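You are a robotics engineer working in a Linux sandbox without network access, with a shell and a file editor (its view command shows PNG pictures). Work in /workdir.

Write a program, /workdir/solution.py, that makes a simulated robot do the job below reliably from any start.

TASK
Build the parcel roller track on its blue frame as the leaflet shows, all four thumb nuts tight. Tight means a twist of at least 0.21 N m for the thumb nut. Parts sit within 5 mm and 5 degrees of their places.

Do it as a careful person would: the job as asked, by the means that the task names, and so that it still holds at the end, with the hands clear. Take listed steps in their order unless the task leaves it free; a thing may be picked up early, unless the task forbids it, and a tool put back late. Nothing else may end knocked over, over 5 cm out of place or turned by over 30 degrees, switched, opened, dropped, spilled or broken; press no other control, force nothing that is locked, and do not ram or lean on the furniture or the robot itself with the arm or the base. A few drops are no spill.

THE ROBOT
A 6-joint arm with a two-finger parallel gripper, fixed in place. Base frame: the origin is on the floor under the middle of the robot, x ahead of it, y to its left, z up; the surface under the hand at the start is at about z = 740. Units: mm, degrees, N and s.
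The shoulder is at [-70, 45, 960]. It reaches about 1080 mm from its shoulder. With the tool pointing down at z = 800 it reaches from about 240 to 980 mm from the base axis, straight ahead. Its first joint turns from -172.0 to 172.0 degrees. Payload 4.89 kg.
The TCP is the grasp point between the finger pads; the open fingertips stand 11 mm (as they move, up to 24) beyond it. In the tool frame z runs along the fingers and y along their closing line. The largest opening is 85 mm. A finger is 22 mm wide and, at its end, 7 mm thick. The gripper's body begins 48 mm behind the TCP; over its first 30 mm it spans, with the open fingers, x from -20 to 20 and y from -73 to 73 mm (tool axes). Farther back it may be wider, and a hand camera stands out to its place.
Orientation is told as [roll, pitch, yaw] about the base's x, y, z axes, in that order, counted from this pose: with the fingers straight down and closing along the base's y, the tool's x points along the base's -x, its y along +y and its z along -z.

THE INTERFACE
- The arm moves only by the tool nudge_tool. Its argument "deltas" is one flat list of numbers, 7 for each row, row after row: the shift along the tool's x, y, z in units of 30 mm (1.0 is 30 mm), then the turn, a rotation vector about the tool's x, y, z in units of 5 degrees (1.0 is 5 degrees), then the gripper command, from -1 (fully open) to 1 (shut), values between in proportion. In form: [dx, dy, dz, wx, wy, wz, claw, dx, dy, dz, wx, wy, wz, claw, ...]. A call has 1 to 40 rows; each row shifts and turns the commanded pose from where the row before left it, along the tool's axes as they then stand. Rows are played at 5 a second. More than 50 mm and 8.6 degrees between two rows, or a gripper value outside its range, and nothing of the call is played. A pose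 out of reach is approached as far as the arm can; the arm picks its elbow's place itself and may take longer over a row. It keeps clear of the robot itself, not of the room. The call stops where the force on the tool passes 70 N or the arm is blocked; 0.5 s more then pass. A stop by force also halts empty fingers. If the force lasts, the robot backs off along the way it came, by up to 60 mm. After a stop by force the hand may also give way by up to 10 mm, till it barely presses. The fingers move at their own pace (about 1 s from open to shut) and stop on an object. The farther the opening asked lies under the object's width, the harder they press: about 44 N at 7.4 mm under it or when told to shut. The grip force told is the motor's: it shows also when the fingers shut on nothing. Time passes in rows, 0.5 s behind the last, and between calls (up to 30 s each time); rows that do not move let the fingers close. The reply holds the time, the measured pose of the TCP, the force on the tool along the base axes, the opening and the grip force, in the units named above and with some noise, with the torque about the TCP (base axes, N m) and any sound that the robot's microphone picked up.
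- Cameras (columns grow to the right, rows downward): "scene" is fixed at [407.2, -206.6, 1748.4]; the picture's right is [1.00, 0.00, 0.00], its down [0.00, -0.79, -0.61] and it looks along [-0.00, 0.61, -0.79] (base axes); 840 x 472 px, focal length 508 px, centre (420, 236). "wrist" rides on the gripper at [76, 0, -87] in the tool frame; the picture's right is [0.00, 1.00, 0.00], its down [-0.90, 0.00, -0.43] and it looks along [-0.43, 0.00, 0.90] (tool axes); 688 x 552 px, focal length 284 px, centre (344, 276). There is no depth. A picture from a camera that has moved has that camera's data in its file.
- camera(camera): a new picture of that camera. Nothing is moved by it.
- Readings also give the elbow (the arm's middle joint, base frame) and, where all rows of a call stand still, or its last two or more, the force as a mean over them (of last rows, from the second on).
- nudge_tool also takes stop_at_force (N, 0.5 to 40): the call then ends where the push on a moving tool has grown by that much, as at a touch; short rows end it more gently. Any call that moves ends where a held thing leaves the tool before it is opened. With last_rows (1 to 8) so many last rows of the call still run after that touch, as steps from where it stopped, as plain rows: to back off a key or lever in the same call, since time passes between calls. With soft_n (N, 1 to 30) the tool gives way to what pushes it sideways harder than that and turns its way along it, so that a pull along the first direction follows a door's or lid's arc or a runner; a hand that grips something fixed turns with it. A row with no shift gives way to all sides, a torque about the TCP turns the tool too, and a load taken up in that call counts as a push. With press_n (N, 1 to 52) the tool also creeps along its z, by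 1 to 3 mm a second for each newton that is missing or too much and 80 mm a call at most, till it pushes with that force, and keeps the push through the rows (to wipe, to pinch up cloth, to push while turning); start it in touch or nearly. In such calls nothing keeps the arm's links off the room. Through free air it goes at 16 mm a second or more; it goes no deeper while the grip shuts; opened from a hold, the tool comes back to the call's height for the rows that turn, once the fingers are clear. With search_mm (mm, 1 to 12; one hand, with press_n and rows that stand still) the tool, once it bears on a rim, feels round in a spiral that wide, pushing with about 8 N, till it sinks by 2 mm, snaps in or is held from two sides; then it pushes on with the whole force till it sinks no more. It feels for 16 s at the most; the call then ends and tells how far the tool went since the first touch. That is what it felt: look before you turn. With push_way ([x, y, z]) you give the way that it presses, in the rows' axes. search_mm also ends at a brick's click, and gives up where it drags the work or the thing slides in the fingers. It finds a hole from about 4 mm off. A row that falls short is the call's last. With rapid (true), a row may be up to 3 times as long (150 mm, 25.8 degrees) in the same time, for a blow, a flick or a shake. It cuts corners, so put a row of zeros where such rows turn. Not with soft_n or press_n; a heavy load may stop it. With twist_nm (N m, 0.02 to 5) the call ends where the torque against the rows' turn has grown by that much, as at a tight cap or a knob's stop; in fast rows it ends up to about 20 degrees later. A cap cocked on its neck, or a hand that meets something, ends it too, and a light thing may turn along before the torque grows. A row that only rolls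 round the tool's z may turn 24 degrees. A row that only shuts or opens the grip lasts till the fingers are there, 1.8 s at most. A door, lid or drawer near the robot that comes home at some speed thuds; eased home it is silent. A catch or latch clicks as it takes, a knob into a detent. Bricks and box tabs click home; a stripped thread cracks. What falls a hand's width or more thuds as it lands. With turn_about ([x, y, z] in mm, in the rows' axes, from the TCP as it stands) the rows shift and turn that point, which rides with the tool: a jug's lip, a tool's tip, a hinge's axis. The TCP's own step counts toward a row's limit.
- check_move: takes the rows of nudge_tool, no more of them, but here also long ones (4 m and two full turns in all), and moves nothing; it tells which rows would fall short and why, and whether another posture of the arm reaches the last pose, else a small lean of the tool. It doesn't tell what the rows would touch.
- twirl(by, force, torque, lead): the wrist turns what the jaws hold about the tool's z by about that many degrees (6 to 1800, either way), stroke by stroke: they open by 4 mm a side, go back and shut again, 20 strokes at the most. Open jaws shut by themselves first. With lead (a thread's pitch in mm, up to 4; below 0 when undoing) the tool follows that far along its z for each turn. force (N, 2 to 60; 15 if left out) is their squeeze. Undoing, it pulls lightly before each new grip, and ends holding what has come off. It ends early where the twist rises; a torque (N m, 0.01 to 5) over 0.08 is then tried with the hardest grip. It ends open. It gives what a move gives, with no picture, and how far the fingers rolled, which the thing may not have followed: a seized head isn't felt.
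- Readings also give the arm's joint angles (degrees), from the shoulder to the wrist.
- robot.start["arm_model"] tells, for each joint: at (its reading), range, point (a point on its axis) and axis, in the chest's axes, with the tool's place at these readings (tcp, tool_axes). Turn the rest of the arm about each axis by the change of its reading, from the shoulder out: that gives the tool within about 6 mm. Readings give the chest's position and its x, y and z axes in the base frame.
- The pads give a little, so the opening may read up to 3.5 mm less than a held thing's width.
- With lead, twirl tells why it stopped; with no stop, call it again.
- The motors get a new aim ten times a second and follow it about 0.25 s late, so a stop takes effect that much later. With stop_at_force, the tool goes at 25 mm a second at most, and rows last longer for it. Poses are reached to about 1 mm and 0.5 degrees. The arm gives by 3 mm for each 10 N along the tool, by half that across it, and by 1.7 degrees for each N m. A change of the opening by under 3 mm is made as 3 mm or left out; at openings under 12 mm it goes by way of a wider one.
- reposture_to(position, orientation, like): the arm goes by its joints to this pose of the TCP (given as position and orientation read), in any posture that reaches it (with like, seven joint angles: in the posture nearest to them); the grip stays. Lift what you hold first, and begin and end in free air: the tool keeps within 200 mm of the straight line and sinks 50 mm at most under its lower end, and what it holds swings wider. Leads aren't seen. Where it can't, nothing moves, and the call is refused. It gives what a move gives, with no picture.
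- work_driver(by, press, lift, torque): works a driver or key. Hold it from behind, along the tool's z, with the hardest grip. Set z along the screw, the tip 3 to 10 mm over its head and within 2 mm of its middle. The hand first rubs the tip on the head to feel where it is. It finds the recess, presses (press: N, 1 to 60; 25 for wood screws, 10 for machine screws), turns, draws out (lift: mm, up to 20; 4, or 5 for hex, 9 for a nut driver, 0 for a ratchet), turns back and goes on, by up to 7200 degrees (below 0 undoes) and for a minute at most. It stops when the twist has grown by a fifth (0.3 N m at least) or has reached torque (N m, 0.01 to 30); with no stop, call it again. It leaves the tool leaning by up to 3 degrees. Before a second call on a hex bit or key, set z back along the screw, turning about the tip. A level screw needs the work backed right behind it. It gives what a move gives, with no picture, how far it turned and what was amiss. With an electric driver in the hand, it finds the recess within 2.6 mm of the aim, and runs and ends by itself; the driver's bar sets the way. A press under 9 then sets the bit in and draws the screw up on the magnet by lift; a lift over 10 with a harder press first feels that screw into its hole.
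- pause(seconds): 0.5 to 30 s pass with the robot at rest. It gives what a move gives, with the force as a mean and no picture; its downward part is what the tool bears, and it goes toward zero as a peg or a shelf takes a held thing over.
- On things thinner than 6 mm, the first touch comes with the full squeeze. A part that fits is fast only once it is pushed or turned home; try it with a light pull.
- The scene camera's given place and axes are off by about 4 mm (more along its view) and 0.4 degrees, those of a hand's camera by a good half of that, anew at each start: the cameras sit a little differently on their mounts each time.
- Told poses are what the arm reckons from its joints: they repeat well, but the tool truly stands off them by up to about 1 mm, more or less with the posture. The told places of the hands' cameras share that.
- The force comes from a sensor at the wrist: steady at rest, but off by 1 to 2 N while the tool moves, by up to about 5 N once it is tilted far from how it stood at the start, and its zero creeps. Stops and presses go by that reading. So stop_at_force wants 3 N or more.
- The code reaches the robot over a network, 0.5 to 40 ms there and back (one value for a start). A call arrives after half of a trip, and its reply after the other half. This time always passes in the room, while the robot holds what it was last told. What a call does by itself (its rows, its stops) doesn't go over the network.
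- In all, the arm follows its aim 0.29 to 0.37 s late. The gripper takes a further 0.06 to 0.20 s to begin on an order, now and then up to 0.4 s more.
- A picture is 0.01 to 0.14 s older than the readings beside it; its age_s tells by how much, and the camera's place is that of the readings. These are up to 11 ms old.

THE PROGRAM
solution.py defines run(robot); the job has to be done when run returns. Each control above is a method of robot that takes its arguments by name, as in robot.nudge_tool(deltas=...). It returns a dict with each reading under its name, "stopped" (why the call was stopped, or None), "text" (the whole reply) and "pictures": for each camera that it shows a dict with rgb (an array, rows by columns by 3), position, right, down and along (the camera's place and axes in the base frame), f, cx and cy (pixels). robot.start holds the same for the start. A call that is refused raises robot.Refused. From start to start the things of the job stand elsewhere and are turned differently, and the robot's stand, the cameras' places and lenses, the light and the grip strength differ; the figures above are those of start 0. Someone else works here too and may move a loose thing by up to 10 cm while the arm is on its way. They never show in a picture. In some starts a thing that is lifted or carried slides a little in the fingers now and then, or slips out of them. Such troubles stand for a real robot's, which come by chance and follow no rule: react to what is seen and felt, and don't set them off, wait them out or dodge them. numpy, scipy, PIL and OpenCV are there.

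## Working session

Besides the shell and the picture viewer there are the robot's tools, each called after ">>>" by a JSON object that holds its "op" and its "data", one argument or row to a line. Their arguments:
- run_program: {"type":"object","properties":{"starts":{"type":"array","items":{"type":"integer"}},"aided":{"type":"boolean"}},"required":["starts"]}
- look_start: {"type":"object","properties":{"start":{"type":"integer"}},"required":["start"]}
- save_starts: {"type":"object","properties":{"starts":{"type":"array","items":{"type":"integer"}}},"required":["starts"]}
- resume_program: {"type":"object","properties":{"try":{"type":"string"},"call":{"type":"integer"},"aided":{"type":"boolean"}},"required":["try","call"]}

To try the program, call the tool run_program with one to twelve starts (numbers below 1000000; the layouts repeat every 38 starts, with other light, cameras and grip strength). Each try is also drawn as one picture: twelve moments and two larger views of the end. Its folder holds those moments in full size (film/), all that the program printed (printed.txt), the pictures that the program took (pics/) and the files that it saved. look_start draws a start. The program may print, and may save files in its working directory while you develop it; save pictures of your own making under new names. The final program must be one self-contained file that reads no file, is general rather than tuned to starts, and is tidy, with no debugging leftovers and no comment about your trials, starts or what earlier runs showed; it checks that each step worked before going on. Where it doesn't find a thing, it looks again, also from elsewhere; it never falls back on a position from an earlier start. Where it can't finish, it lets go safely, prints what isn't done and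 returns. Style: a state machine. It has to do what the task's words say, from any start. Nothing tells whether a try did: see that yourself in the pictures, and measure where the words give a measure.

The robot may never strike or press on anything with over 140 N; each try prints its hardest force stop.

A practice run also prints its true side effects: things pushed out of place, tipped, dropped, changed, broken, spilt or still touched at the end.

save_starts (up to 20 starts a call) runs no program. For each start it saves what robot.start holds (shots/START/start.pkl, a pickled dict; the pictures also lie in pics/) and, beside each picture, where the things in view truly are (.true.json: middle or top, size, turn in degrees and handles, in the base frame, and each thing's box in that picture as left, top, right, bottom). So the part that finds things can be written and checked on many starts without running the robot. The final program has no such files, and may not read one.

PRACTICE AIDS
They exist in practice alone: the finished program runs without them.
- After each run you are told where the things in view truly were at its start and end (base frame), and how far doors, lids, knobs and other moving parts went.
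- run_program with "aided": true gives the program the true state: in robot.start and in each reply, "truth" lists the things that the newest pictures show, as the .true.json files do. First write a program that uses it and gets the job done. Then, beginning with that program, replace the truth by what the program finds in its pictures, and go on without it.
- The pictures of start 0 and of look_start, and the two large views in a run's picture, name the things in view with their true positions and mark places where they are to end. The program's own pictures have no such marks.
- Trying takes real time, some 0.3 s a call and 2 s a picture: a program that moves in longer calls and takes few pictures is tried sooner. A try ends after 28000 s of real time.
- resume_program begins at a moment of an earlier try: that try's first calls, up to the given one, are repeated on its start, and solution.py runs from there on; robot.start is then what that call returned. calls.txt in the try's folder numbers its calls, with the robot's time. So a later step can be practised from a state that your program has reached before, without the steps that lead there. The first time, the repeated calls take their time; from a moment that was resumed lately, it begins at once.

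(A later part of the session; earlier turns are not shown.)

```bash
cd /workdir; cat src/c_vision.py src/d_fit.py src/e_search.py
```

```text
# ------------------------------------------------------------------------------------ pictures


def ramp(values, zero, one):
    return np.clip((values - zero) / (one - zero), 0, 1)


def dip(light):
    """The brightness relative to what lies round a thin dark line."""
    return light / cv2.morphologyEx(light, cv2.MORPH_CLOSE, np.ones((9, 9)))


def sample(image, pixels):
    """Reads an image at an array of (column, row); zero outside it."""
    flat = np.float32(pixels).reshape(-1, 2)
    padded = np.resize(flat, (len(flat) // 4096 + 1, 4096, 2)) if len(flat) > 4096 else flat[None]
    if not len(flat):
        return np.zeros(pixels.shape[:-1] + image.shape[2:], image.dtype)
    values = cv2.remap(image, padded, None, cv2.INTER_LINEAR).reshape(-1, *image.shape[2:])
    return values[:len(flat)].reshape(pixels.shape[:-1] + image.shape[2:])


def bench_white(picture):
    """The colour of the grey bench in a picture that mostly shows it."""
    pixels = picture["rgb"][:300:4, ::4].reshape(-1, 3).astype(np.float32)
    pixels = pixels[pixels.min(1) > 55]
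    white = np.median(pixels, axis=0)
    for _ in range(3):
        tinted = pixels / white
        white = np.median(pixels[tinted.max(1) < 1.15 * tinted.min(1)], axis=0)
    return white


class View:
    """A picture with its camera's pose, its colours told relative to the bench."""

    def __init__(self, picture, white, mount=np.eye(4), opening=None):
        axes = np.column_stack([picture["right"], picture["down"], picture["along"]])
        self.told = shift(*picture["position"])
        self.told[:3, :3] = Rotation.from_matrix(axes).as_matrix()
        self.pose = self.told @ mount
        self.focal = picture["f"]
        self.centre = np.array([picture["cx"], picture["cy"]]) - 0.5
        self.rgb = picture["rgb"].astype(np.float32) / white
        self.clear = np.zeros(self.rgb.shape[:2], np.float32)
        self.clear[3:-3, 3:-3] = 1
        self.maps = {}
        if opening is not None:
            self.tool = self.told @ inv(CAMERA_IN_TOOL)
            fingers = self.cover(finger_solids(round(opening)) + PALM[:1], self.tool)
            self.clear *= 1 - cv2.dilate(fingers, np.ones((7, 7)))
            self.clear[476:] = 0

    def local(self, points):
        return (points - self.pose[:3, 3]) @ self.pose[:3, :3]

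    def project(self, points):
        local = self.local(points)
        return self.centre + self.focal * local[..., :2] / np.maximum(local[..., 2:], 1)

    def cover(self, solids, pose):
        """The part of the picture that the solids take up."""
        mask = np.zeros_like(self.clear)
        for solid in solids:
            points = apply(pose, solid.wire)
            points = points[self.local(points)[:, 2] > 15]
            if len(points) > 2:
                outline = cv2.convexHull(np.int32(self.project(points) * 8))
                cv2.fillConvexPoly(mask, outline, 1, shift=3)
        return mask

    @cached_property
    def tones(self):
        """Logarithms of red over green and of green over blue, and the brightest channel."""
        red, green, blue = cv2.split(cv2.GaussianBlur(self.rgb, (0, 0), 0.7) + 0.02)
        return np.log(red / green), np.log(green / blue), np.maximum(np.maximum(red, green), blue)

    def map(self, colour):
        """How much each pixel is of that colour. Only the last three maps are kept."""
        if colour not in self.maps:
            self.maps = dict(list(self.maps.items())[-2:])
            self.maps[colour] = np.float32(COLOURS[colour](*self.tones))
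        return self.maps[colour]


CAMERA_IN_TOOL = shift(75.6, 0, -86.5) @ turn(y=-25.45) @ turn(z=90)
COLOURS = {
    "blue": lambda u, v, light: ramp(-u - v, 0.12, 0.24) * ramp(v, 0.02, -0.05),
    "red": lambda u, v, light: ramp(u, 0.18, 0.33) * ramp(0.45 * u - v, 0.0, 0.08),
    "orange": lambda u, v, light: ramp(u, 0.42, 0.55) * ramp(v - 0.5 * u, 0, 0.1) * ramp(1.6 * u - v, 0, 0.1),
    "yellow": lambda u, v, light: ramp(v - 2 * u, 0.0, 0.15) * ramp(v, 0.42, 0.58) * ramp(u, 0.05, 0.12),
    "green": lambda u, v, light: ramp(-u, 0.06, 0.16) * ramp(v, 0.04, 0.12),
    "brown": lambda u, v, light: (ramp(u, 0.14, 0.2) * ramp(u, 0.5, 0.42) * ramp(v - 0.6 * u, 0, 0.05)
                                  * ramp(2.2 * u - v, 0, 0.1)),
    "grey": lambda u, v, light: ramp(abs(u) + abs(v), 0.25, 0.12) * ramp(light, 0.4, 0.6),
    "black": lambda u, v, light: (np.maximum(ramp(light, 0.5, 0.25), ramp(dip(light), 0.85, 0.5))
                                  * ramp(abs(u) + abs(v), 0.5, 0.25)),
    "cap": lambda u, v, light: 0.7 * ramp(dip(light), 0.85, 0.5) - np.log(light) / 0.7,
    "ink": lambda u, v, light: ramp(abs(u) + abs(v), 0.12, 0.25),
    "lit": lambda u, v, light: np.log(light) / 0.5,
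    "bore": lambda u, v, light: np.log(light) / 0.5,
}

# ------------------------------------------------------------------------------------ model fits
# A shape is fitted to pictures by its marks: points on its edges, each with the direction in the
# picture in which its colour should end.


def outward(view, pose, directions):
    return unit((directions @ pose[:3, :3].T @ view.pose[:3, :3])[:, :2])


def outline_marks(view, solids, pose):
    """The marks on the silhouette of the solids taken together."""
    points, first, second = np.concatenate([solid.edges for solid in solids], axis=1)
    sight = apply(inv(pose), view.pose[:3, 3]) - points
    a, b = (first * sight).sum(1, keepdims=True), (second * sight).sum(1, keepdims=True)
    keep = (a * b < 0)[:, 0]
    points, normals = points[keep], outward(view, pose, (abs(b) * first + abs(a) * second)[keep])
    if len(solids) > 1:
        covered, pixels = view.cover(solids, pose), view.project(apply(pose, points))
        along = normals[:, ::-1] * (1, -1)
        keep = sample(covered, pixels - 2.5 * normals) > 0.9
        for out, aside in (2, -2), (2, 2), (4, 0):
            keep &= sample(covered, pixels + out * normals + aside * along) < 0.4
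        points, normals = points[keep], normals[keep]
    return points, normals


def ring_marks(view, pose, points, tangents, away):
    """The marks on a circle whose colour ends in the direction away."""
    across = np.cross(tangents, apply(inv(pose), view.pose[:3, 3]) - points)
    return points, outward(view, pose, across * np.sign((across * away).sum(1, keepdims=True)))


def bore_marks(view, shape, pose):
    eye = apply(inv(pose), view.pose[:3, 3])
    spokes = np.c_[circle(1, 20), np.zeros(20)]
    for x, radius, mouth in shape.bores:
        middle = np.array([x, 0, mouth * np.sign(eye[2])])
        if unit(eye - middle)[2] * np.sign(eye[2]) > 0.3:
            points = middle + radius * spokes
            yield (*ring_marks(view, pose, points, np.cross(spokes, (0, 0, 1)), -spokes), "bore")


def cap_marks(view, pose):
    """Both borders of a roller's black end caps, without the part that the axle covers."""
    eye = apply(inv(pose), view.pose[:3, 3])
    spokes = np.c_[np.zeros(48), circle(1, 48)]
    tangents, facing = np.cross(spokes, (1, 0, 0)), spokes @ unit(eye * (0, 1, 1))
    for end in (-1, 1):
        axis, near = np.array([end, 0, 0]), facing > 0.35
        yield (*ring_marks(view, pose, 14 * spokes[near] + TUBE_END * axis, tangents[near], -axis), "cap")
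        rim = (facing * np.sign(CAP_END - end * eye[0]) > 0.35) & (abs(facing) < 0.9)
        rim[1::2] = False
        yield (*ring_marks(view, pose, CAP_RADIUS * spokes[rim] + CAP_END * axis, tangents[rim], axis), "cap")


def marks(view, shape, pose):
    points, normals = outline_marks(view, shape.solids, pose)
    if shape in ROLLERS:
        flank = abs(points[:, 0]) < 66
        return [(points[flank], normals[flank], shape.colour), *cap_marks(view, pose)]
    return [(points, normals, shape.colour), *bore_marks(view, shape, pose)]


def find_edges(view, colour, pixels, normals, reach):
    """How far along its normal each mark finds the end of its colour, and whether it does."""
    offsets = np.arange(-reach - 2, reach + 2.1, 0.5)
    lines = pixels[:, None] + offsets[:, None] * normals[:, None]
    rgb = sample(view.rgb, lines)
    slope = norm(rgb[:, 2:] - rgb[:, :-2], axis=2)
    if colour == "grey":
        drop = ramp(slope[:, 3:-3], 0.02, 0.08)
    else:
        profile = sample(view.map(colour), lines)
        drop = np.clip(profile[:, :-8] - profile[:, 8:], -1, 1)
        drop = np.maximum(drop, -0.8 * drop) if colour == "bore" else drop
    score = drop * np.sqrt(slope[:, 3:-3]) * np.exp(-0.5 * (offsets[4:-4] / reach) ** 2)
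    rows, best = np.arange(len(pixels)), score.argmax(1)
    weights = slope[rows[:, None], best[:, None] + np.arange(7)]
    weights = np.maximum(weights - 0.3 * weights.max(1, keepdims=True), 1e-9)
    centroid = weights @ np.arange(-1.5, 1.6, 0.5) / weights.sum(1)
    return offsets[4:-4][best] + centroid, drop[rows, best] > 0.5


def match(view, shape, pose, reach, others):
    """Rows of (point, normal, found pixel, whether found) for the marks that can be seen."""
    groups = marks(view, shape, pose)
    points, normals = np.vstack([g[0] for g in groups]), np.vstack([g[1] for g in groups])
    colours = np.hstack([np.full(len(g[0]), g[2]) for g in groups])
    placed = apply(pose, points)
    pixels = view.project(placed)
    seen = (view.local(placed)[:, 2] > 25) & (sample(view.clear, pixels) > 0.99)
    eye = view.pose[:3, 3]
    for thing in others:
        if seen.any():
            blends = thing.shape is shape and shape is not STEEL
            seen[seen] = ~thing.hides(eye, eye + (placed[seen] - eye) * (2 if blends else 1))
    rows = np.c_[points, normals, pixels, np.zeros(len(points))]
    for colour in set(colours[seen]):
        chosen = seen & (colours == colour)
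        offsets, rows[chosen, 7] = find_edges(view, colour, pixels[chosen], normals[chosen], reach)
        rows[chosen, 5:7] += offsets[:, None] * normals[chosen]
    return rows[seen]


def linearise(view, pose, rows):
    """The marks' errors in pixels, and their slopes by the shape's pose and by the camera's."""
    points, normals, edges = rows[:, :3], rows[:, 3:5], rows[:, 5:7]
    placed = apply(pose, points)
    local = view.local(placed)
    errors = ((view.project(placed) - edges) * normals).sum(1)
    by_camera = np.c_[normals, -(normals * local[:, :2]).sum(1) / local[:, 2]] * view.focal / local[:, 2:]
    by_shape = by_camera @ view.pose[:3, :3].T @ pose[:3, :3]
    return errors, np.c_[by_shape, np.radians(np.cross(points, by_shape)),
                         -by_camera, -np.radians(np.cross(local, by_camera))]


@dataclass
class Fit:
    """The share is that of the marks that lie on edges; the agreement stresses a long part's ends."""
    pose: np.ndarray
    mount: np.ndarray
    marks: int
    share: float
    agreement: float


def fit(shape, guess, views, spread, reaches, others=(), mount_spread=(0,) * 6):
    """Moves a shape from its guess, held back by spread, till its marks lie on the edges seen.

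    Marks behind the other things, or in front of one of the same colour, are left out. With a
    mount_spread, the pose of the camera on its mount is corrected too.
    """
    stiffness = 1 / np.maximum(np.r_[spread, mount_spread], 1e-4) ** 2
    state, cameras, errors = np.zeros(12), [view.pose for view in views], np.zeros(0)
    for reach in reaches:
        matches = [match(view, shape, guess @ step(state), reach, others) for view in views]
        found = np.vstack(matches)[:, 7]
        for scale in reach / 2, reach / 3, reach / 4:
            parts = [linearise(view, guess @ step(state), rows) for view, rows in zip(views, matches)]
            errors, slopes = np.hstack([p[0] for p in parts]), np.vstack([p[1] for p in parts])
            weighted = slopes.T * found / (1 + (errors / scale) ** 2)
            state -= np.linalg.solve(weighted @ slopes + np.diag(stiffness),
                                     weighted @ errors + stiffness * state)
            for view, camera in zip(views, cameras):
                view.pose = camera @ step(state[6:])
    agreeing = found * (abs(errors) < 1.0)
    agreement = share = agreeing.sum() / max(len(errors), 1)
    if shape in (BAR, *ROLLERS):
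        lengthwise = abs(slopes[:, 0]) > 0.4 * norm(slopes[:, :3], axis=1)
        agreement = (share + agreeing[lengthwise].sum() / max(lengthwise.sum(), 8)) / 2
    return Fit(guess @ step(state), step(state[6:]), len(errors), share, agreement)



# ------------------------------------------------------------------------------------ search
# Pictures are laid flat on a level over the bench. A template scores each place and heading from
# mean(colour, length, width, x, y), the share of a colour in a rectangle of the shape's own axes.

CELL = 3.0
AGREEMENT = attrgetter("agreement")


def frame_template(mean):
    sides = [mean("blue", 350, 20, 0, y) - mean("blue", 350, 15, 0, 1.5 * y) for y in (-88, 88)]
    ends = [mean("blue", 20, 170, x) - mean("blue", 15, 170, 1.25 * x) for x in (-175, 175)]
    return (2 * sum(sides) + sum(ends)) / 6


def roller_template(colour):
    def template(mean):
        caps = np.min([mean("black", 15, 21, x) - 0.5 * mean("black", 15, 69, x) for x in (-73, 73)], axis=0)
        tube = np.min([mean(colour, 39, 15, x) - 2 * mean("black", 39, 9, x) for x in (-39, 0, 39)], axis=0)
        if colour == "grey":
            shading = [mean("lit", 39, 9, x) - mean("lit", 39, 33, x) for x in (-39, 0, 39)]
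            tube = tube * ramp(np.min(shading, axis=0), -0.02, 0.15)
        return np.sqrt(np.maximum(caps, 0)) * tube
    return template


def bar_template(mean):
    body = np.min([mean("yellow", 78, 15, x) for x in (-120, -40, 40, 120)], axis=0)
    ends = mean("yellow", 15, 15, -168) + mean("yellow", 15, 15, 168)
    sides = mean("yellow", 300, 9, 0, -18) + mean("yellow", 300, 9, 0, 18)
    return body - 0.3 * ends - 0.2 * sides


def nut_template(mean):
    return mean("red", 27, 27) - mean("red", 63, 63)


def stop_template(mean):
    return np.sqrt(abs(mean("green", 99, 9) * mean("green", 9, 9))) - 0.5 * mean("green", 135, 33)


def plate_template(mean):
    return 2 * mean("green", 99, 81) - 1.5 * mean("green", 129, 111)


def block_template(mean):
    return 2 * mean("brown", 117, 57) - 2 * mean("brown", 147, 87)


def cradle_template(mean):
    rails = [mean("brown", 321, 15, 0, y) - mean("brown", 321, 15, 0, 1.3 * y) for y in (-88, 88)]
    ends = [mean("brown", 15, 190, x) - mean("brown", 15, 190, 1.16 * x) for x in (-153, 153)]
    return (sum(rails) + sum(ends)) / 4


def leaflet_template(mean):
    """The page's bright lower edge, with drawings behind it."""
    def edge(length, x):
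        return ramp(mean("lit", length, 9, x, 9) - mean("lit", length, 9, x, -3), 0, 0.5)

    page = np.mean([edge(69, x) for x in range(-175, 176, 70)], axis=0) * mean("grey", 420, 21, 0, 12)
    drawings = np.min([mean("ink", 135, 99, x, 90) for x in (-135, 0, 135)], axis=0)
    return (page - 0.2 * edge(27, -228) - 0.2 * edge(27, 228)) * ramp(drawings, 0, 0.06)


@dataclass
class Search:
    """How a shape is looked for: the level and headings to try, and how it may rest."""
    template: object
    level: float
    headings: range
    least: float
    height: float
    spread: tuple
    each_view: bool = False
    stances: tuple = ()


SEARCHES = {
    FRAME: Search(frame_template, 25, range(0, 180, 3), 0.3, 0, (20, 20, 0.5, 0.05, 0.05, 3)),
    BRAKE: Search(roller_template("orange"), 24, range(0, 180, 4), 0.15, 18, (8, 8, 5, 0, 2, 4), True),
    STEEL: Search(roller_template("grey"), 24, range(0, 180, 4), 0.15, 18, (8, 8, 5, 0, 2, 4), True),
    BAR: Search(bar_template, 12, range(0, 180, 3), 0.25, 10, (10, 10, 0.3, 0.1, 0.05, 3), True),
    NUT: Search(nut_template, 12, range(1), 0.25, 9, (8, 8, 0.3, 0.1, 0.1, 20), True),
    STOP: Search(stop_template, 70, range(0, 180, 4), 0.2, 50.5, (10, 10, 0.1, 1, 0.1, 5)),
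    STOP_STAND: Search(block_template, 10, range(0, 180, 4), 0.3, 0, (10, 10, 0.1, 0, 0, 5)),
    CRADLE: Search(cradle_template, 15, range(0, 180, 3), 0.3, 0, (10, 10, 0.1, 0, 0, 3)),
    LEAFLET: Search(leaflet_template, 2, range(0, 360, 2), 0.3, 0, (18, 8, 0.1, 0, 0, 3)),
}
FALLEN = {
    **{shape: replace(SEARCHES[shape], spread=(10, 10, 10, 0, 8, 6),
                      stances=[turn(y=pitch) for pitch in (0, -14, 14)]) for shape in ROLLERS},
    BAR: replace(SEARCHES[BAR], spread=(10, 10, 10, 10, 5, 5),
                 stances=[turn(y=pitch) @ turn(x=roll) for pitch in (0, -8, 8) for roll in (0, 90)]),
    NUT: replace(SEARCHES[NUT], spread=(8, 8, 8, 15, 15, 15),
                 stances=[turn(), turn(x=180), *(turn(z=yaw) @ turn(y=90) for yaw in range(0, 360, 45))]),
    STOP: Search(plate_template, 8, range(0, 180, 6), 0.2, 4, (10,) * 6,
                 stances=[turn(x=-90), *(turn(*tilt) @ turn(x=90) for tilt in [(0, 0), *circle(30, 4)])]),
}


def overhead(views, colour, centre, cells, level):
    """A colour as seen from above on a level, the steepest views counting most."""
    ticks = CELL * np.arange(-cells, cells + 1)
    points = np.dstack(np.broadcast_arrays(centre[0] + ticks, centre[1] + ticks[:, None], BENCH_Z + level))
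    total = weights = 0
    for view in views:
        pixels, sight = view.project(points), view.pose[:3, 3] - points
        weight = sample(view.clear, pixels) * (sight[..., 2] / norm(sight, axis=2)) ** 2
        total = total + weight * sample(cv2.GaussianBlur(view.map(colour), (0, 0), 1), pixels)
        weights = weights + weight
    return np.float32(total / np.maximum(weights, 0.15))


def peaks(shape, search, views, centre, radius, lift):
    """Where the template answers within the radius, as rows of (score, x, y, lift, heading)."""
    cells = int((radius + norm(shape.half[:2]) + 30) / CELL)
    layer = lru_cache(None)(lambda colour: overhead(views, colour, centre, cells, search.level + lift))
    size, rows = (2 * cells + 1,) * 2, []
    for angle in search.headings:
        spin = cv2.getRotationMatrix2D((cells, cells), angle, 1)
        turned = lru_cache(None)(lambda colour: cv2.warpAffine(layer(colour), spin, size))

        def mean(colour, length, width, x=0, y=0):
            window = int(length / CELL) | 1, int(width / CELL) | 1
            return np.roll(cv2.blur(turned(colour), window), (-round(y / CELL), -round(x / CELL)), (0, 1))

        score = search.template(mean)
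        for i, j in np.argwhere((score > search.least) & (score == cv2.dilate(score, np.ones((9, 9))))):
            offset = apply(turn(z=angle), ((j - cells) * CELL, (i - cells) * CELL, 0))[:2]
            if norm(offset) < radius:
                rows.append((score[i, j], *(centre[:2] + offset), lift, angle))
    return rows


def guesses(shape, views, centre, radius, fallen=False):
    """Rough poses of the shape within the radius, with their scores, the likeliest first."""
    search, rows = (FALLEN if fallen else SEARCHES)[shape], []
    for lift in (0, 22, 45, 68) if fallen else (0,):
        if search.each_view and len(views) > 1:
            for view in views:
                rows += [row for row in peaks(shape, search, [view], view.pose[:2, 3], 380, lift)
                         if norm(row[1:3] - centre[:2]) < radius]
        else:
            rows += peaks(shape, search, views, centre, radius, lift)
    kept = []
    for score, x, y, lift, angle in sorted(rows, reverse=True):
        pose = shift(x, y, BENCH_Z + search.height + lift) @ turn(z=angle)
        if not any(overlap(shape, pose, other) for _, other in kept):
            kept.append((score, pose))
    return kept


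def on_bench(pose):
    return shift(*pose[:2, 3], BENCH_Z) @ turn(z=heading(pose))


def levelled(pose):
    return shift(z=pose[2, 3] - BENCH_Z) @ on_bench(pose)


def overlap(shape, pose, other):
    """Whether two poses of a shape are too alike to be two things."""
    offset = apply(inv(on_bench(other)), pose[:3, 3])
    parallel = shape is NUT or abs(wrap(heading(pose) - heading(other), 180)) < 20
    return parallel and (abs(offset[:2]) < np.maximum(shape.half[:2] * (0.3, 1), 14)).all()


def same_sight(view, guess, thing):
    """Whether a guess is only the thing itself, taken to lie on another level."""
    sight = guess[:3, 3] - view.pose[:3, 3]
    return overlap(thing.shape, shift(*sight * (thing.place[2] - guess[2, 3]) / sight[2]) @ guess, thing.pose)


def laid(shape, pose):
    """The nearest pose in which a shape rests on the bench."""
    if shape in ROLLERS:
        pose = levelled(pose)
    elif shape is NUT and abs(pose[2, 2]) < 0.7:
        pose = max((pose @ turn(z=yaw) for yaw in range(0, 360, 45)), key=lambda option: option[2, 0])
    up = pose[2, :3]
    off = np.cross(np.sign(up) * (abs(up) == abs(up).max()), up)
    pose = pose @ turn(*unit(off) * np.degrees(np.arcsin(norm(off))))
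    return shift(z=BENCH_Z - apply(pose, shape.hull.corners)[:, 2].min()) @ pose


def rests(shape, pose):
    error = gap(pose, laid(shape, pose))
    return norm(error[:3]) < 1.5 and norm(error[3:]) < 2


def lies_flat(part):
    return part.shape is STOP and abs(part.pose[2, 1]) > 0.7


def sliding(shape, pose, play):
    """The spread of a part that can only slide and swivel on what it lies on."""
    upright = pose[2, :3] ** 2
    return np.r_[play * (1 - upright) + 0.05, (20 if shape is NUT else play / 2) * upright + 0.02]


def best_views(shape, pose, views):
    """The few views that show a shape in this pose most fully and from nearest."""
    def worth(view):
        shown = sample(view.clear, view.project(apply(pose, shape.solids[0].wire))).mean()
        return shown / norm(view.pose[:3, 3] - pose[:3, 3]) ** 2

    return sorted(views, key=worth)[-4:]


def confirm(thing, views, others, spread):
    """Fits a thing that should be just where it is thought to be."""
    return fit(thing.shape, thing.pose, best_views(thing.shape, thing.pose, views), spread, (4, 2, 2), others)


def settle(shape, guess, views, others, spread, persist=True):
    """Fits a shape from a rough guess; if it persists, it tries again beside a middling fit."""
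    def attempt(start):
        rough = fit(shape, start, views, spread, (10, 6, 4), others)
        return fit(shape, rough.pose, views, spread, (3, 2), others)

    views = best_views(shape, guess, views)
    others = [thing for thing in others if norm(thing.place - guess[:3, 3]) < 450]
    best = max(attempt(guess), fit(shape, guess, views, spread, (4, 3, 2), others), key=AGREEMENT)
    for axis, sign in itertools.product((1, 5, 0), (1, -1)):
        if persist and 0.3 < best.agreement < 0.75:
            best = max(best, attempt(best.pose @ step(sign * spread[axis] * np.eye(6)[axis])), key=AGREEMENT)
    return best


def convincing(shape, result):
    return result.agreement > (0.65 if shape is BAR else 0.55) and result.marks > (30 if shape is NUT else 60)


def occupied(shape, pose, things):
    """Whether one of the parts among the things takes up that room."""
    core = apply(pose, np.outer((-0.6, 0, 0.6), shape.half * (1, 0, 0)))
    return any(thing.distance(core) < 0 for thing in things if thing.shape in PARTS)


def accept(shape, results, others):
    """The things that the convincing fits stand for, the best first."""
    found = []
    for result in sorted(results, key=lambda result: -result.agreement - 0.06 * rests(shape, result.pose)):
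        pose = result.pose
        if convincing(shape, result) and not occupied(shape, pose, found + others):
            if rests(shape, pose):
                pose = laid(shape, pose)
            elif norm(gap(levelled(pose), pose)) < 1.8:
                pose = levelled(pose)
            found.append(Thing(shape, pose))
    return found


def find(shape, views, centre, radius, others, most):
    """The things of a shape that stand as usual within the radius, besides the others."""
    results = []
    for _, guess in guesses(shape, views, centre, radius)[:most + 4 + sum(t.shape is shape for t in others)]:
        if not any(thing.shape is shape and overlap(shape, guess, thing.pose) for thing in others):
            stand = [Thing(STOP_STAND, on_bench(guess))] if shape is STOP else []
            results.append(settle(shape, guess, views, others + stand, SEARCHES[shape].spread))
    return accept(shape, results, others)[:most]


def find_fallen(shape, views, others, most):
    """The things of a shape that lie anyhow, besides the others: spotted in one view, fitted to all."""
    search, spotted, results = FALLEN[shape], [], []
    for view in views:
        new = [guess for _, guess in guesses(shape, [view], view.pose[:3, 3], 330, fallen=True)
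               if not any(thing.shape is shape and same_sight(view, guess, thing) for thing in others)]
        spotted += [settle(shape, guess @ stance, [view], others, search.spread, persist=False)
                    for guess in new[:most + 1] for stance in search.stances]
    for thing in accept(shape, spotted, others)[:most + 3]:
        for start in thing.pose, *(levelled(thing.pose) @ stance for stance in search.stances):
            results.append(settle(shape, start, views, others, search.spread, persist=False))
            flat = laid(shape, results[-1].pose)
            if abs(flat[2, 3] - results[-1].pose[2, 3]) < 8:
                results.append(settle(shape, flat, views, others, sliding(shape, flat, 8), persist=False))
    return [replace(thing, fallen=True) for thing in accept(shape, results, others)[:most]]
```

```bash
cd /workdir; cat rs.py ed.py mkdev.py dev_tail.py drop_extra.py; cat t11.py t30.py t31.py t35.py; ls runs | tail -40
```

```text
# replay helpers: the views of the k-th survey of a run
from t22 import *
import time
def survey_views(run,k):
    L=open(glob.glob(f'/workdir/runs/{run}*/log.txt')[0]).read().split('\n'); S=states(run)
    heads=[l for l in L if l.startswith('[')]; pic=lambda l:int(re.search(r'pic(\d+)',l).group(1))
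    idx=[i for i,e in enumerate(S) if e[1]=='survey'][k]
    a,b=pic(heads[idx]),pic(heads[idx+1])
    VV=[runpic(run,p,85) for p in range(a+1,b+1)]
    return bench_of(S[idx][2]),bench_of(S[idx+1][2]),[v for v,_ in VV],[r for _,r in VV]
def rel(b,p):
    q=inv(b.frame)@p; return f'{q[:3,3].round()} h{heading(q):.0f} up{q[2,:3].round(2)}'
def sub(p,*pairs):
    p='/workdir/'+p; s=open(p).read()
    for a,b in pairs:
        assert s.count(a)==1,(p,a,s.count(a))
        s=s.replace(a,b)
    open(p,'w').write(s)
# usage: mkdev.py [run_dir call_number [state]]  -> solution.py with logging (and a restored state for resume_program)
import sys,glob,pickle,re,os
os.system('sh /workdir/mk.sh')
src=open('/workdir/sol.py').read(); res=None
states=sorted(set(re.findall(r'return self\.(\w+)\b(?!\()(?![.\[])',src)+re.findall(r'else self\.(\w+)\n',src)+['find_frame','recover','finish']))
job=src[src.index('class Job'):]
states=[s for s in states if f'def {s}(self):' in job]
if len(sys.argv)>2:
    L=pickle.load(open(glob.glob(f'/workdir/runs/{sys.argv[1]}*/states.pkl')[0],'rb'))
    n,name,s=[e for e in L if e[0]==int(sys.argv[2])][-1]
    res=(n,sys.argv[3] if len(sys.argv)>3 else name,pickle.dumps(s))
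extra=open('/workdir/dev_extra.py').read() if os.path.exists('/workdir/dev_extra.py') else ''
open('/workdir/solution.py','w').write(src+'\n'+extra+f'\n_STATES={states!r}\n_RESUME={res!r}\n'+open('/workdir/dev_tail.py').read())
print(states,res and res[:2])


# ---- development logging
import pickle, time, traceback
np.set_printoptions(suppress=True, precision=2, linewidth=200)
_LOG = []
class _Robot:
    def __init__(s, r): s.r = r; s.start = r.start; s.Refused = r.Refused; s.n = 0; s.t = 0; s.truth = None; s.pics = 0
    def __getattr__(s, name):
        def call(**k):
            if s.t > globals().get('_SIM_LIMIT', 3000): raise TimeoutError('sim time')
            rep = getattr(s.r, name)(**k); s.n += 1
            s.t = rep.get('time_s', s.t)
            if rep.get('truth'): s.truth = rep['truth']
            opts = {a: b for a, b in k.items() if a != 'deltas'}
            if name == 'camera': s.pics += 1
            elif opts or rep.get('stopped') or name != 'nudge_tool':
                extra = [l for l in rep['text'].split('\n') if l.split(':')[0] not in ('time_s', 'position', 'orientation', 'ft_force', 'wrist_torque', 'grip_width', 'gripper_force', 'joint angles', 'elbow', 'chest position', 'chest axes', "joints allow a turn about the tool's z of")]
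                print(f'      #{s.n} {name} {opts} rows={len(k.get("deltas", ())) // 7} z={rep["position"][2]} F={rep["ft_force"]} T={rep["wrist_torque"]} w={rep["grip_width"]}', ' | '.join(extra).replace('the force on the tool changed by as much as was asked; the commanded pose now lies on the row\'s line, as far along as the tool got', 'touch')[:500])
            return rep
        return call
def _wrap(name):
    f = getattr(Job, name)
    def g(self):
        r = self.robot
        print(f'[{r.t:.0f}s #{r.n} pic{r.pics} cpu{time.process_time():.0f}] {name}', self.part.shape.name if self.part else '', apply(inv(self.bench.frame), self.part.place).round() if self.part and self.bench else '')
        _LOG.append((r.n, name, _snapshot(self)))
        return f(self)
    g.__name__ = name; setattr(Job, name, g)
_SH = {s.name: s for s in (FRAME, BOLTS, WALLS, BRAKE, STEEL, BAR, NUT, STOP, STOP_STAND, CRADLE, LEAFLET)}
def _snapshot(j):
    b, a = j.bench, j.arm
    if not b: return None
    T = lambda ts: [(t.shape.name, t.pose.copy()) for t in ts]
    return dict(frame=b.frame, props=T(b.props), loose=T(b.loose), fitted=[b.seats.index(s) for s in b.fitted], fallen=[s.name for s in b.fallen], flags=[t.fallen for t in b.loose], doubt=j.in_doubt,
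                part=b.loose.index(j.part) if j.part in b.loose else None, seat=(b.seats + b.stopovers).index(j.seat) if j.seat else None, in_hand=None if j.in_hand is None else j.in_hand.copy(),
                grasp=None if j.grasp is None else dict(vars(j.grasp)), hold=j.hold, arm=dict(bias=a.bias.copy(), white=a.white, mount=a.mount, claw=a.claw, aim=a.aim.copy()))
def _restore(j, s):
    b = j.bench = Bench(s['frame']); T = lambda ts: [Thing(_SH[n], p) for n, p in ts]
    b.props, b.loose, b.fitted = T(s['props']), T(s['loose']), [b.seats[i] for i in s['fitted']]
    b.fallen = {_SH[n] for n in s.get('fallen', ())}; j.in_doubt = s.get('doubt', False)
    for t, f in zip(b.loose, s.get('flags', ())): t.fallen = f
    j.part = None if s['part'] is None else b.loose[s['part']]; j.seat = None if s['seat'] is None else (b.seats + b.stopovers)[s['seat']]
    j.in_hand = s['in_hand']; j.hold = s.get('hold'); j.grasp = s['grasp'] and Grasp(**{'spin': np.eye(4), 'width': 0, **s['grasp']}); vars(j.arm).update(s['arm'])
for _n in _STATES: _wrap(_n)
_mih = Job.measure_in_hand
def _m(self):
    before = self.in_hand.copy(); v = _mih(self)
    if v is None:
        print(f'      pic{self.robot.pics} in hand NOT SEEN'); return v
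    f = fit(self.part.shape, self.part.pose, [v], (1e-3,) * 6, (2,))
    print(f'      pic{self.robot.pics} in hand', v is not None, gap(before, self.in_hand), f'agree {f.agreement:.2f}/{f.marks} w={self.arm.opening} F={self.arm.reading["ft_force"]}')
    return v
Job.measure_in_hand = _m
_fol = Bench.follow
def _f(self, part, view):
    before = part.pose.copy(); ok = _fol(self, part, view)
    f = fit(part.shape, part.pose, [view], (1e-3,) * 6, (2,), self.things(part))
    print('      follow', part.shape.name, ok, gap(before, part.pose), f'agree {f.agreement:.2f}/{f.marks}')
    return ok
Bench.follow = _f
_feel = Arm.feel
def _fe(self, goal, force, pace=5.0):
    e = gap(self.aim, self.pose); r = _feel(self, goal, force, pace)
    print(f'      feel touch={r} left={self.pose[2, 3] - goal[2, 3]:.1f} before', e, 'after', gap(goal, self.pose)); return r
Arm.feel = _fe
def _spy(f):
    def g(*a, **k):
        r = f(*a, **k); who = __import__('sys')._getframe(1).f_code.co_name
        if who == 'in_seat' and r.agreement > .25 or who == 'review' and r.agreement < .7: print('     ', who, a[0].name if isinstance(a[0], Shape) else a[0].shape.name, gap(a[1] if isinstance(a[0], Shape) else a[0].pose, r.pose), f'agree {r.agreement:.2f} {r.share:.2f}/{r.marks}')
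        return r
    return g
settle, confirm = _spy(settle), _spy(confirm)
MOST_MISHAPS = globals().get('_MISHAPS', 7)
_ff = find_fallen
def find_fallen(shape, views, others, most):
    got = _ff(shape, views, others, most); F = inv(others[0].pose)
    for t in got: print('      fallen', shape.name, (F @ t.pose)[:3, 3].round(), round(heading(F @ t.pose)), 'up', t.pose[2, :3], 'agree %.2f' % confirm(t, views, others, (.01,) * 6).agreement)
    return got
def run(robot):
    import contextlib, io
    out = io.StringIO()
    with contextlib.redirect_stdout(out): _run(robot)
    text = out.getvalue(); open('log.txt', 'w').write(text); lines = text.split('\n')
    print('\n'.join([l[:110].replace('the arm stopped on its way: ', '') for l in lines if l and l[0] not in ' [' and 'DROP' not in l][-_TAIL:]))
_TAIL = 12
def _run(robot):
    r = _Robot(robot); t = time.time()
    try:
        if _RESUME:
            r.start = dict(r.start); r.start['pictures'] = robot.camera(camera='wrist')['pictures']
            j = Job(r); _restore(j, pickle.loads(_RESUME[2])); r.n = _RESUME[0] + 1
            j.find_frame = getattr(j, _RESUME[1])
        else:
            j = Job(r)
        j.run()
    except Exception:
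        traceback.print_exc(file=__import__('sys').stdout)
    pickle.dump(_LOG, open('states.pkl', 'wb'))
    print('\n' * 0 + f'END sim {r.t:.0f}s real {time.time() - t:.0f}s cpu {time.process_time():.0f} calls {r.n} pics {r.pics}')
# ---- test harness: drops held parts at random; skips the long tightening
_MISHAPS = 99
_DROP = dict(p=globals().get('_P', {'brake roller': .5, 'steel roller': .4, 'guide bar': .7, 'thumb nut': .7, 'end stop': 1}), most=globals().get('_MOST', 1))
_play, _run0 = Arm.play, Job.run
def _jr(self):
    self.arm.job = self; self.rng = np.random.default_rng(int(abs(self.arm.pose[:3, 3]).sum() * 10 + self.arm.white.sum() * 100) + globals().get('_SEED', 0)); self.countdown = None; self.dropped = 0; self.stuck = 0
    _run0(self)
Job.run = _jr
_lift = Job.lift
def lift(self):
    nxt = _lift(self)
    self.countdown = int(self.rng.integers(1, 12)) if self.dropped < _DROP['most'] and self.rng.random() < _DROP['p'][self.part.shape.name] else None
    return nxt
Job.lift = lift
def _pl(self, poses, **o):
    j = getattr(self, 'job', None)
    if j and j.in_hand is not None and j.countdown is not None and not o:
        if j.countdown < len(poses):
            k, j.countdown = j.countdown, None; j.dropped += 1
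            chunk, deltas = poses[:min(k + 3, 40)], []
            opened = float(1 - 2 * (min(85, width(j.part.shape, j.in_hand) + 30)) / 85)
            for i, (a, b) in enumerate(zip([self.aim, *chunk], chunk)): deltas += [*gap(a, b) / (30, 30, 30, 5, 5, 5), self.claw if i < k else opened]
            deltas += [0] * 6 + [opened] + [0] * 6 + [opened]
            self.reading = self.robot.nudge_tool(deltas=[float(v) for v in deltas[:280]]); self.aim = self.pose; self.claw = opened
            return 'DROP: the held thing left the tool'
        j.countdown -= len(poses)
    return _play(self, poses, **o)
Arm.play = _pl
_si, _ck, _rc = Job.set_in, Job.check, Job.recover
def set_in(self): self.countdown = None; return _si(self)
def check(self):
    self.stuck = 0; self.dropped = 9 * (self.part.shape is STOP)
    if self.part.shape is NUT and not globals().get('_TIGHTEN'):
        self.back_off(); self.bench.loose.remove(self.part); self.bench.fitted.append(self.seat); return self.choose
    return _ck(self)
def recover(self):
    self.countdown = None; self.stuck += 1
    return self.finish if self.stuck > 3 else _rc(self)
Job.set_in, Job.check, Job.recover = set_in, check, recover
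if not globals().get('_TIGHTEN'):
    def tighten(self): self.arm.grip(41); return self.check
    Job.tighten = tighten
from t6 import *
rough=pickle.load(open('rough.pkl','rb'))
def tilted(sh,p,t,others):
    if sh in ROLLERS and t['tilt']:
        c=[p@turn(y=s*t['tilt']) for s in(1,-1)]
        return max(c,key=lambda q:min(o.distance(Thing(sh,q).skin) for o in others))
    return p
def world(L):
    _,x,y,yaw=rough[L]; F=shift(x,y,740)@turn(z=yaw)
    T=truth(L); fixed=[Thing(FRAME,F),Thing(BOLTS,F),Thing(WALLS,F)]+[Thing(*tpose(t)) for t in T if tpose(t)[0] and tpose(t)[0] not in PARTS]
    loose=[Thing(tpose(t)[0],tilted(*tpose(t),t,fixed)) for t in T if tpose(t)[0] in PARTS]
    return F,fixed,loose
def one(L):
    F,fixed,loose=world(L); out=[]; t=time.time(); sw=[]
    for p in loose:
        o=[o for o in fixed+loose if o is not p]
        g,c=choose_grasp(p,o,F@hand(0,0,200,90))
        if g is not None: sw.append(Posture(g.on(p)).swing)
        if g is None or c>6 or not g.fit_for_seat:
            out.append(f'     {p.shape.name} {apply(inv(F),p.place)[:2].round()} cost {c:.1f} '+('' if g is None else f'{g.fit_for_seat} off {g.tool[0,3]:.0f} tilt {np.degrees(np.arccos(-g.on(p)[2,2])):.0f} room {grasp_room(g.on(p),g.opening,o,cloud(o,p.place)):.1f} swing {sw[-1]:.0f}'))
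    return f'{L} n{len(loose)} swings {min(sw):.0f}..{max(sw):.0f}'+''.join('\n'+o for o in out)
if __name__=='__main__':
    from multiprocessing import Pool
    print('\n'.join(Pool(4).map(one,range(38))))
# feasibility of dragging where no grasp is found
from t11 import *
def one(L):
    F,fixed,loose=world(L); b=Bench(F); b.props=[t for t in fixed if t.shape not in (FRAME,BOLTS,WALLS)]; b.fitted=b.seats[:-1]
    st=[p for p in loose if p.shape is STOP][0]; now=F@hand(0,0,200,90); rng=np.random.default_rng(L)
    if not any(t.shape is STOP_STAND for t in b.props): b.props.append(Thing(STOP_STAND,on_bench(st.pose)))
    use=b.useful_stopovers(b.seats[-1],now); res=''; note=''
    for k in range(10):
        for _ in range(100):
            f=rng.random(); c=f*st.place+(1-f)*b.seats[-1].place+rng.normal(size=3)*45
            p=Thing(STOP,shift(*c[:2],744)@turn(z=rng.random()*360)@turn(x=90*rng.choice((-1,1))),True)
            if all(t.distance(p.skin)>1 for t in b.things() if t.shape is not WALLS): break
        b.loose=[p]
        r='Y' if any(b.grasp_for(p,s,now)[0] for s in use) else 'g' if b.grasp_for(p,None,now)[0] else '-'
        if r=='-':
            t=time.time()
            try: a,z=b.dragging(p); r='d'; note+=f' ({norm(gap(a,z)[:3]):.0f},{gap(a,z)[5]:.0f},{time.time()-t:.0f}s)'
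            except Mishap as e: note+=f' {e} {apply(inv(F),p.place)[:2].round()}'
        res+=r
    return f'{L}{note} {res}'
if __name__=='__main__':
    from multiprocessing import Pool
    R=Pool(2).map(one,range(38)); print(' | '.join(r for r in R if 'YYYYYYYYYY' not in r)); s=''.join(r.split()[-1] for r in R); print({c:s.count(c) for c in 'Ygd-'})
from t11 import *
for L in (2,7):
    F,fixed,loose=world(L); b=Bench(F); b.props=[t for t in fixed if t.shape not in (FRAME,BOLTS,WALLS)]; b.fitted=b.seats[:-1]
    now=F@hand(0,0,200,90)
    for k,s in enumerate(b.stopovers):
        th=b.things(); ob=cloud(th,s.place)
        for c,g in ranked_grasps(s):
            if g.opening!=30: continue
            t=g.on(s); P=Posture(t); se=[b.seats[-1].pose@turn(z=y)@g.tool for y in (0,180)]
            if min(-x[2,2] for x in se)<0.3: continue
            f=lambda P:f'[{int(P.sound)} r{P.radius:.0f} sp{P.span:.0f} roll{P.roll:.0f} sw{P.swing:.0f} z{P.balls[1:,2].min()-740:.0f}]'
            print(L,k,f'tilt{np.degrees(np.arccos(-t[2,2])):.0f} room {grasp_room(t,30,th,ob):.1f}',f(P),f(Posture(lookouts(t)[0])),'seat',[f(Posture(x)) for x in se],len(b.seatings(b.seats[-1],inv(g.tool))))
from rs import *
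for run in ('041_start202','041_start207','041_start208'):
    S=states(run)
    for n,name,s in S[-6:]:
        a=s['arm']['aim']; P=Posture(a)
        print(run[-3:],n,name,a[:3,3].round(),'z-axis',a[:3,2].round(2),'cam',(a[:3,0]).round(2),f'r{P.radius:.0f} span{P.span:.0f} sw{P.swing:.0f} roll{P.roll:.0f} wrist',P.balls[1].round(),'fore',P.balls[4].round(),P.sound)
031_start179
031_start185
032_start8
033_start8
034_start163
035_start12
035_start19
035_start30
035_start4
035_start6
035_start8
036_start190
036_start191
036_start192
036_start193
036_start194
036_start195
036_start196
036_start197
036_start198
036_start199
036_start200
036_start201
037_start19
038_start19
039_start19
040_start0
040_start1
040_start2
040_start5
041_start202
041_start203
041_start204
041_start205
041_start206
041_start207
041_start208
041_start209
041_start210
041_start211
```

```bash
cd /workdir; python3 t35.py; for s in 202 203 206 207 208 209 210 211; do echo "== $s"; grep -v '^      ' runs/041_start$s/log.txt | tail -14 | cut -c1-150; done
```

```text
202 547 survey [433. -64. 868.] z-axis [ 0.5   0.03 -0.87] cam [-0.86 -0.06 -0.5 ] r262 span155 sw-47 roll-47 wrist [ 312.  -72. 1078.] fore [ 150.  -95. 1043.] True
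202 569 choose [ 560. -245.  970.] z-axis [-0.09 -0.   -1.  ] cam [-1.   -0.    0.09] r576 span528 sw-39 roll-39 wrist [ 581. -245. 1211.] fore [ 420. -287. 1218.] True
202 569 approach [ 560. -245.  970.] z-axis [-0.09 -0.   -1.  ] cam [-1.   -0.    0.09] r576 span528 sw-39 roll-39 wrist [ 581. -245. 1211.] fore [ 420. -287. 1218.] True
202 572 recover [430. -95. 844.] z-axis [ 0.5   0.01 -0.87] cam [-0.87 -0.01 -0.5 ] r268 span150 sw-51 roll-48 wrist [ 309.  -97. 1054.] fore [ 146. -107. 1020.] True
202 574 recover [419. -95. 863.] z-axis [ 0.5   0.01 -0.87] cam [-0.87 -0.01 -0.5 ] r257 span149 sw-54 roll-50 wrist [ 298.  -97. 1072.] fore [ 134. -101. 1040.] True
202 574 finish [419. -95. 863.] z-axis [ 0.5   0.01 -0.87] cam [-0.87 -0.01 -0.5 ] r257 span149 sw-54 roll-50 wrist [ 298.  -97. 1072.] fore [ 134. -101. 1040.] True
207 743 check [449. 237. 821.] z-axis [ 0.55  0.54 -0.64] cam [-0.45 -0.45 -0.77] r278 span170 sw-6 roll-38 wrist [317. 107. 976.] fore [223. -18. 916.] True
207 745 recover [436. 225. 836.] z-axis [ 0.55  0.54 -0.64] cam [-0.45 -0.45 -0.77] r261 span145 sw-9 roll-42 wrist [303.  95. 991.] fore [201. -23. 933.] True
207 747 recover [436. 225. 836.] z-axis [ 0.55  0.54 -0.64] cam [-0.45 -0.45 -0.77] r261 span145 sw-9 roll-42 wrist [303.  95. 991.] fore [200. -23. 933.] True
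207 749 recover [436. 225. 836.] z-axis [ 0.55  0.54 -0.64] cam [-0.45 -0.45 -0.77] r261 span145 sw-9 roll-42 wrist [303.  95. 991.] fore [200. -23. 933.] True
207 751 recover [436. 225. 836.] z-axis [ 0.55  0.54 -0.64] cam [-0.45 -0.45 -0.77] r261 span145 sw-9 roll-42 wrist [303.  95. 991.] fore [200. -23. 933.] True
207 751 finish [436. 225. 836.] z-axis [ 0.55  0.54 -0.64] cam [-0.45 -0.45 -0.77] r261 span145 sw-9 roll-42 wrist [303.  95. 991.] fore [200. -23. 933.] True
208 789 lift [379. 450. 819.] z-axis [ 0.23  0.22 -0.95] cam [-0.08  0.98  0.2 ] r476 span366 sw40 roll127 wrist [ 322.  397. 1048.] fore [ 336.  234. 1017.] True
208 791 park [379. 450. 854.] z-axis [ 0.23  0.21 -0.95] cam [-0.08  0.98  0.2 ] r476 span374 sw40 roll127 wrist [ 322.  398. 1083.] fore [ 337.  234. 1052.] True
208 798 recover [146. 418. 792.] z-axis [-0.02  0.7  -0.71] cam [-0.01  0.71  0.7 ] r263 span149 sw39 roll138 wrist [151. 247. 963.] fore [169.  89. 912.] True
208 800 recover [146. 418. 792.] z-axis [-0.02  0.7  -0.71] cam [-0.01  0.71  0.7 ] r263 span149 sw39 roll138 wrist [151. 247. 963.] fore [169.  89. 912.] True
208 802 recover [146. 418. 792.] z-axis [-0.02  0.7  -0.71] cam [-0.01  0.71  0.7 ] r263 span149 sw39 roll138 wrist [151. 247. 963.] fore [169.  89. 912.] True
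208 802 finish [146. 418. 792.] z-axis [-0.02  0.7  -0.71] cam [-0.01  0.71  0.7 ] r263 span149 sw39 roll138 wrist [151. 247. 963.] fore [169.  89. 912.] True
== 202
[976s #542 pic181 cpu189] choose thumb nut [ 220. -176.   13.]
[976s #542 pic181 cpu189] approach thumb nut [ 220. -176.   13.]
approach: the arm doesn't reach that far
[980s #545 pic182 cpu189] recover thumb nut [ 220. -177.   13.]
[983s #547 pic182 cpu189] survey thumb nut [ 220. -177.   13.]
[1016s #569 pic193 cpu191] choose thumb nut [ 220. -176.   13.]
[1016s #569 pic193 cpu191] approach thumb nut [ 220. -176.   13.]
approach: the arm doesn't reach that far
[1021s #572 pic194 cpu191] recover thumb nut [ 220. -177.   13.]
recover: the arm doesn't reach that far
[1022s #574 pic194 cpu191] recover thumb nut [ 220. -177.   13.]
[1022s #574 pic194 cpu191] finish thumb nut [ 220. -177.   13.]
Not fitted: thumb nut, end stop
END sim 1024s real 1172s cpu 191 calls 576 pics 194
== 203
[269s #156 pic57 cpu56] recover brake roller [-358. -168.   38.]
[270s #157 pic57 cpu56] survey brake roller [-358. -168.   38.]
[302s #179 pic68 cpu57] choose brake roller [-356. -169.   38.]
[302s #179 pic68 cpu58] approach brake roller [-356. -169.   38.]
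approach: the brake roller isn't where it was
[311s #183 pic70 cpu59] recover brake roller [-355. -169.   39.]
[312s #184 pic70 cpu59] survey brake roller [-355. -169.   39.]
[345s #206 pic81 cpu61] choose brake roller [-356. -169.   39.]
[345s #206 pic81 cpu62] approach brake roller [-356. -169.   39.]
approach: the brake roller isn't where it was
[356s #210 pic83 cpu64] recover brake roller [-358. -168.   38.]
[356s #210 pic83 cpu64] finish brake roller [-358. -168.   38.]
Not fitted: brake roller, steel roller, steel roller, steel roller, steel roller, steel roller, guide bar, guide bar, thumb nut, thumb nut, thumb nut,
END sim 360s real 403s cpu 64 calls 213 pics 84
== 206
[808s #465 pic155 cpu150] choose thumb nut [-67.  54.  47.]
choose: no thumb nut can be taken
[808s #465 pic155 cpu160] recover thumb nut [-67.  54.  47.]
[808s #465 pic155 cpu160] survey thumb nut [-67.  54.  47.]
[852s #487 pic166 cpu161] choose thumb nut [-67.  54.  48.]
choose: no thumb nut can be taken
[852s #487 pic166 cpu171] recover thumb nut [-67.  54.  48.]
[852s #487 pic166 cpu171] survey thumb nut [-67.  54.  48.]
[896s #509 pic177 cpu172] choose thumb nut [-67.  54.  48.]
choose: no thumb nut can be taken
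[896s #509 pic177 cpu183] recover thumb nut [-67.  54.  48.]
[896s #509 pic177 cpu183] finish thumb nut [-67.  54.  48.]
Not fitted: thumb nut, end stop
END sim 910s real 989s cpu 183 calls 511 pics 178
== 207
[1221s #736 pic255 cpu187] carry end stop [175.   0.  61.]
[1226s #737 pic255 cpu187] set_in end stop [175.   0.  61.]
[1233s #743 pic257 cpu187] check end stop [174.  -1.  88.]
check: the arm doesn't reach that far
[1235s #745 pic257 cpu187] recover end stop [174.  -1.  88.]
recover: the arm doesn't reach that far
[1236s #747 pic257 cpu187] recover end stop [174.  -1.  88.]
recover: the arm doesn't reach that far
[1238s #749 pic257 cpu187] recover end stop [174.  -1.  88.]
recover: the arm doesn't reach that far
[1239s #751 pic257 cpu187] recover end stop [174.  -1.  88.]
[1239s #751 pic257 cpu187] finish end stop [174.  -1.  88.]
Not fitted: end stop
END sim 1241s real 1299s cpu 187 calls 753 pics 257
== 208
[1341s #779 pic278 cpu211] choose thumb nut [-221.  181.   45.]
[1341s #779 pic278 cpu212] approach thumb nut [-22.   3.  53.]
[1359s #785 pic281 cpu214] take thumb nut [-25.   3.  57.]
[1365s #789 pic281 cpu214] lift thumb nut [-25.   3.  57.]
[1369s #791 pic281 cpu214] park thumb nut [-25.   3.  57.]
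park: the arm doesn't reach that far
[1384s #798 pic281 cpu219] recover thumb nut [-200. -160.   14.]
recover: the arm doesn't reach that far
[1386s #800 pic281 cpu219] recover thumb nut [-200. -160.   14.]
recover: the arm doesn't reach that far
[1387s #802 pic281 cpu219] recover thumb nut [-200. -160.   14.]
[1387s #802 pic281 cpu219] finish thumb nut [-200. -160.   14.]
Not fitted: thumb nut, end stop
END sim 1389s real 1433s cpu 219 calls 804 pics 281
== 209
set_in: the brake roller doesn't go in
[344s #188 pic70 cpu92] recover brake roller [-0.  0. 57.]
[344s #188 pic70 cpu92] lift brake roller [-0.  0. 57.]
[347s #191 pic71 cpu92] park brake roller [  0.  -1. 104.]
[357s #196 pic71 cpu93] survey brake roller [-220.    0.   14.]
[390s #218 pic82 cpu95] choose brake roller [-221.   -0.   14.]
[390s #218 pic82 cpu115] approach brake roller [-221.   -0.   14.]
[419s #222 pic84 cpu115] take brake roller [-221.   -0.   14.]
[426s #226 pic84 cpu115] lift brake roller [-221.   -0.   14.]
lift: the arm stopped on its way: stopped in row 8: the held thing left the tool; the commanded pose is now the measured one
[428s #227 pic84 cpu115] recover brake roller [-221.   -0.   14.]
[428s #227 pic84 cpu115] finish brake roller [-221.   -0.   14.]
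Not fitted: brake roller, brake roller, steel roller, steel roller, steel roller, steel roller, steel roller, guide bar, guide bar, thumb nut, thumb n
END sim 433s real 527s cpu 115 calls 231 pics 85
== 210
[575s #317 pic114 cpu118] choose guide bar [283. -28.  10.]
[575s #317 pic114 cpu118] approach guide bar [283. -28.  10.]
[586s #321 pic116 cpu120] take guide bar [284. -28.  10.]
take: the fingers met something beside the guide bar
[590s #323 pic116 cpu120] recover guide bar [284. -28.  10.]
[591s #324 pic116 cpu120] survey guide bar [284. -28.  10.]
[628s #346 pic127 cpu121] choose guide bar [284. -28.  10.]
[628s #346 pic127 cpu122] approach guide bar [284. -28.  10.]
[635s #350 pic129 cpu123] take guide bar [284. -28.  10.]
take: the fingers met something beside the guide bar
[639s #352 pic129 cpu123] recover guide bar [284. -28.  10.]
[639s #352 pic129 cpu123] finish guide bar [284. -28.  10.]
Not fitted: guide bar, guide bar, thumb nut, thumb nut, thumb nut, thumb nut, end stop
END sim 643s real 745s cpu 123 calls 355 pics 130
== 211
[513s #232 pic91 cpu189] park steel roller [-527.  362.   49.]
park: there is no free way past the leaflet
[513s #232 pic91 cpu190] recover steel roller [-527.  362.   49.]
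[518s #235 pic91 cpu190] survey steel roller [-527.  362.   49.]
[603s #271 pic109 cpu246] choose steel roller [-527.  362.   49.]
[603s #271 pic109 cpu249] approach steel roller [-528.  362.   14.]
[640s #275 pic111 cpu250] take steel roller [-528.  362.   14.]
[647s #279 pic111 cpu250] lift steel roller [-528.  362.   14.]
[650s #282 pic112 cpu250] park steel roller [-528.  362.   48.]
park: there is no free way past the leaflet
[650s #282 pic112 cpu251] recover steel roller [-528.  362.   48.]
[650s #282 pic112 cpu251] finish steel roller [-528.  362.   48.]
Not fitted: steel roller, steel roller, steel roller, steel roller, guide bar, guide bar, thumb nut, thumb nut, thumb nut, thumb nut, end stop
END sim 659s real 906s cpu 251 calls 287 pics 113
```

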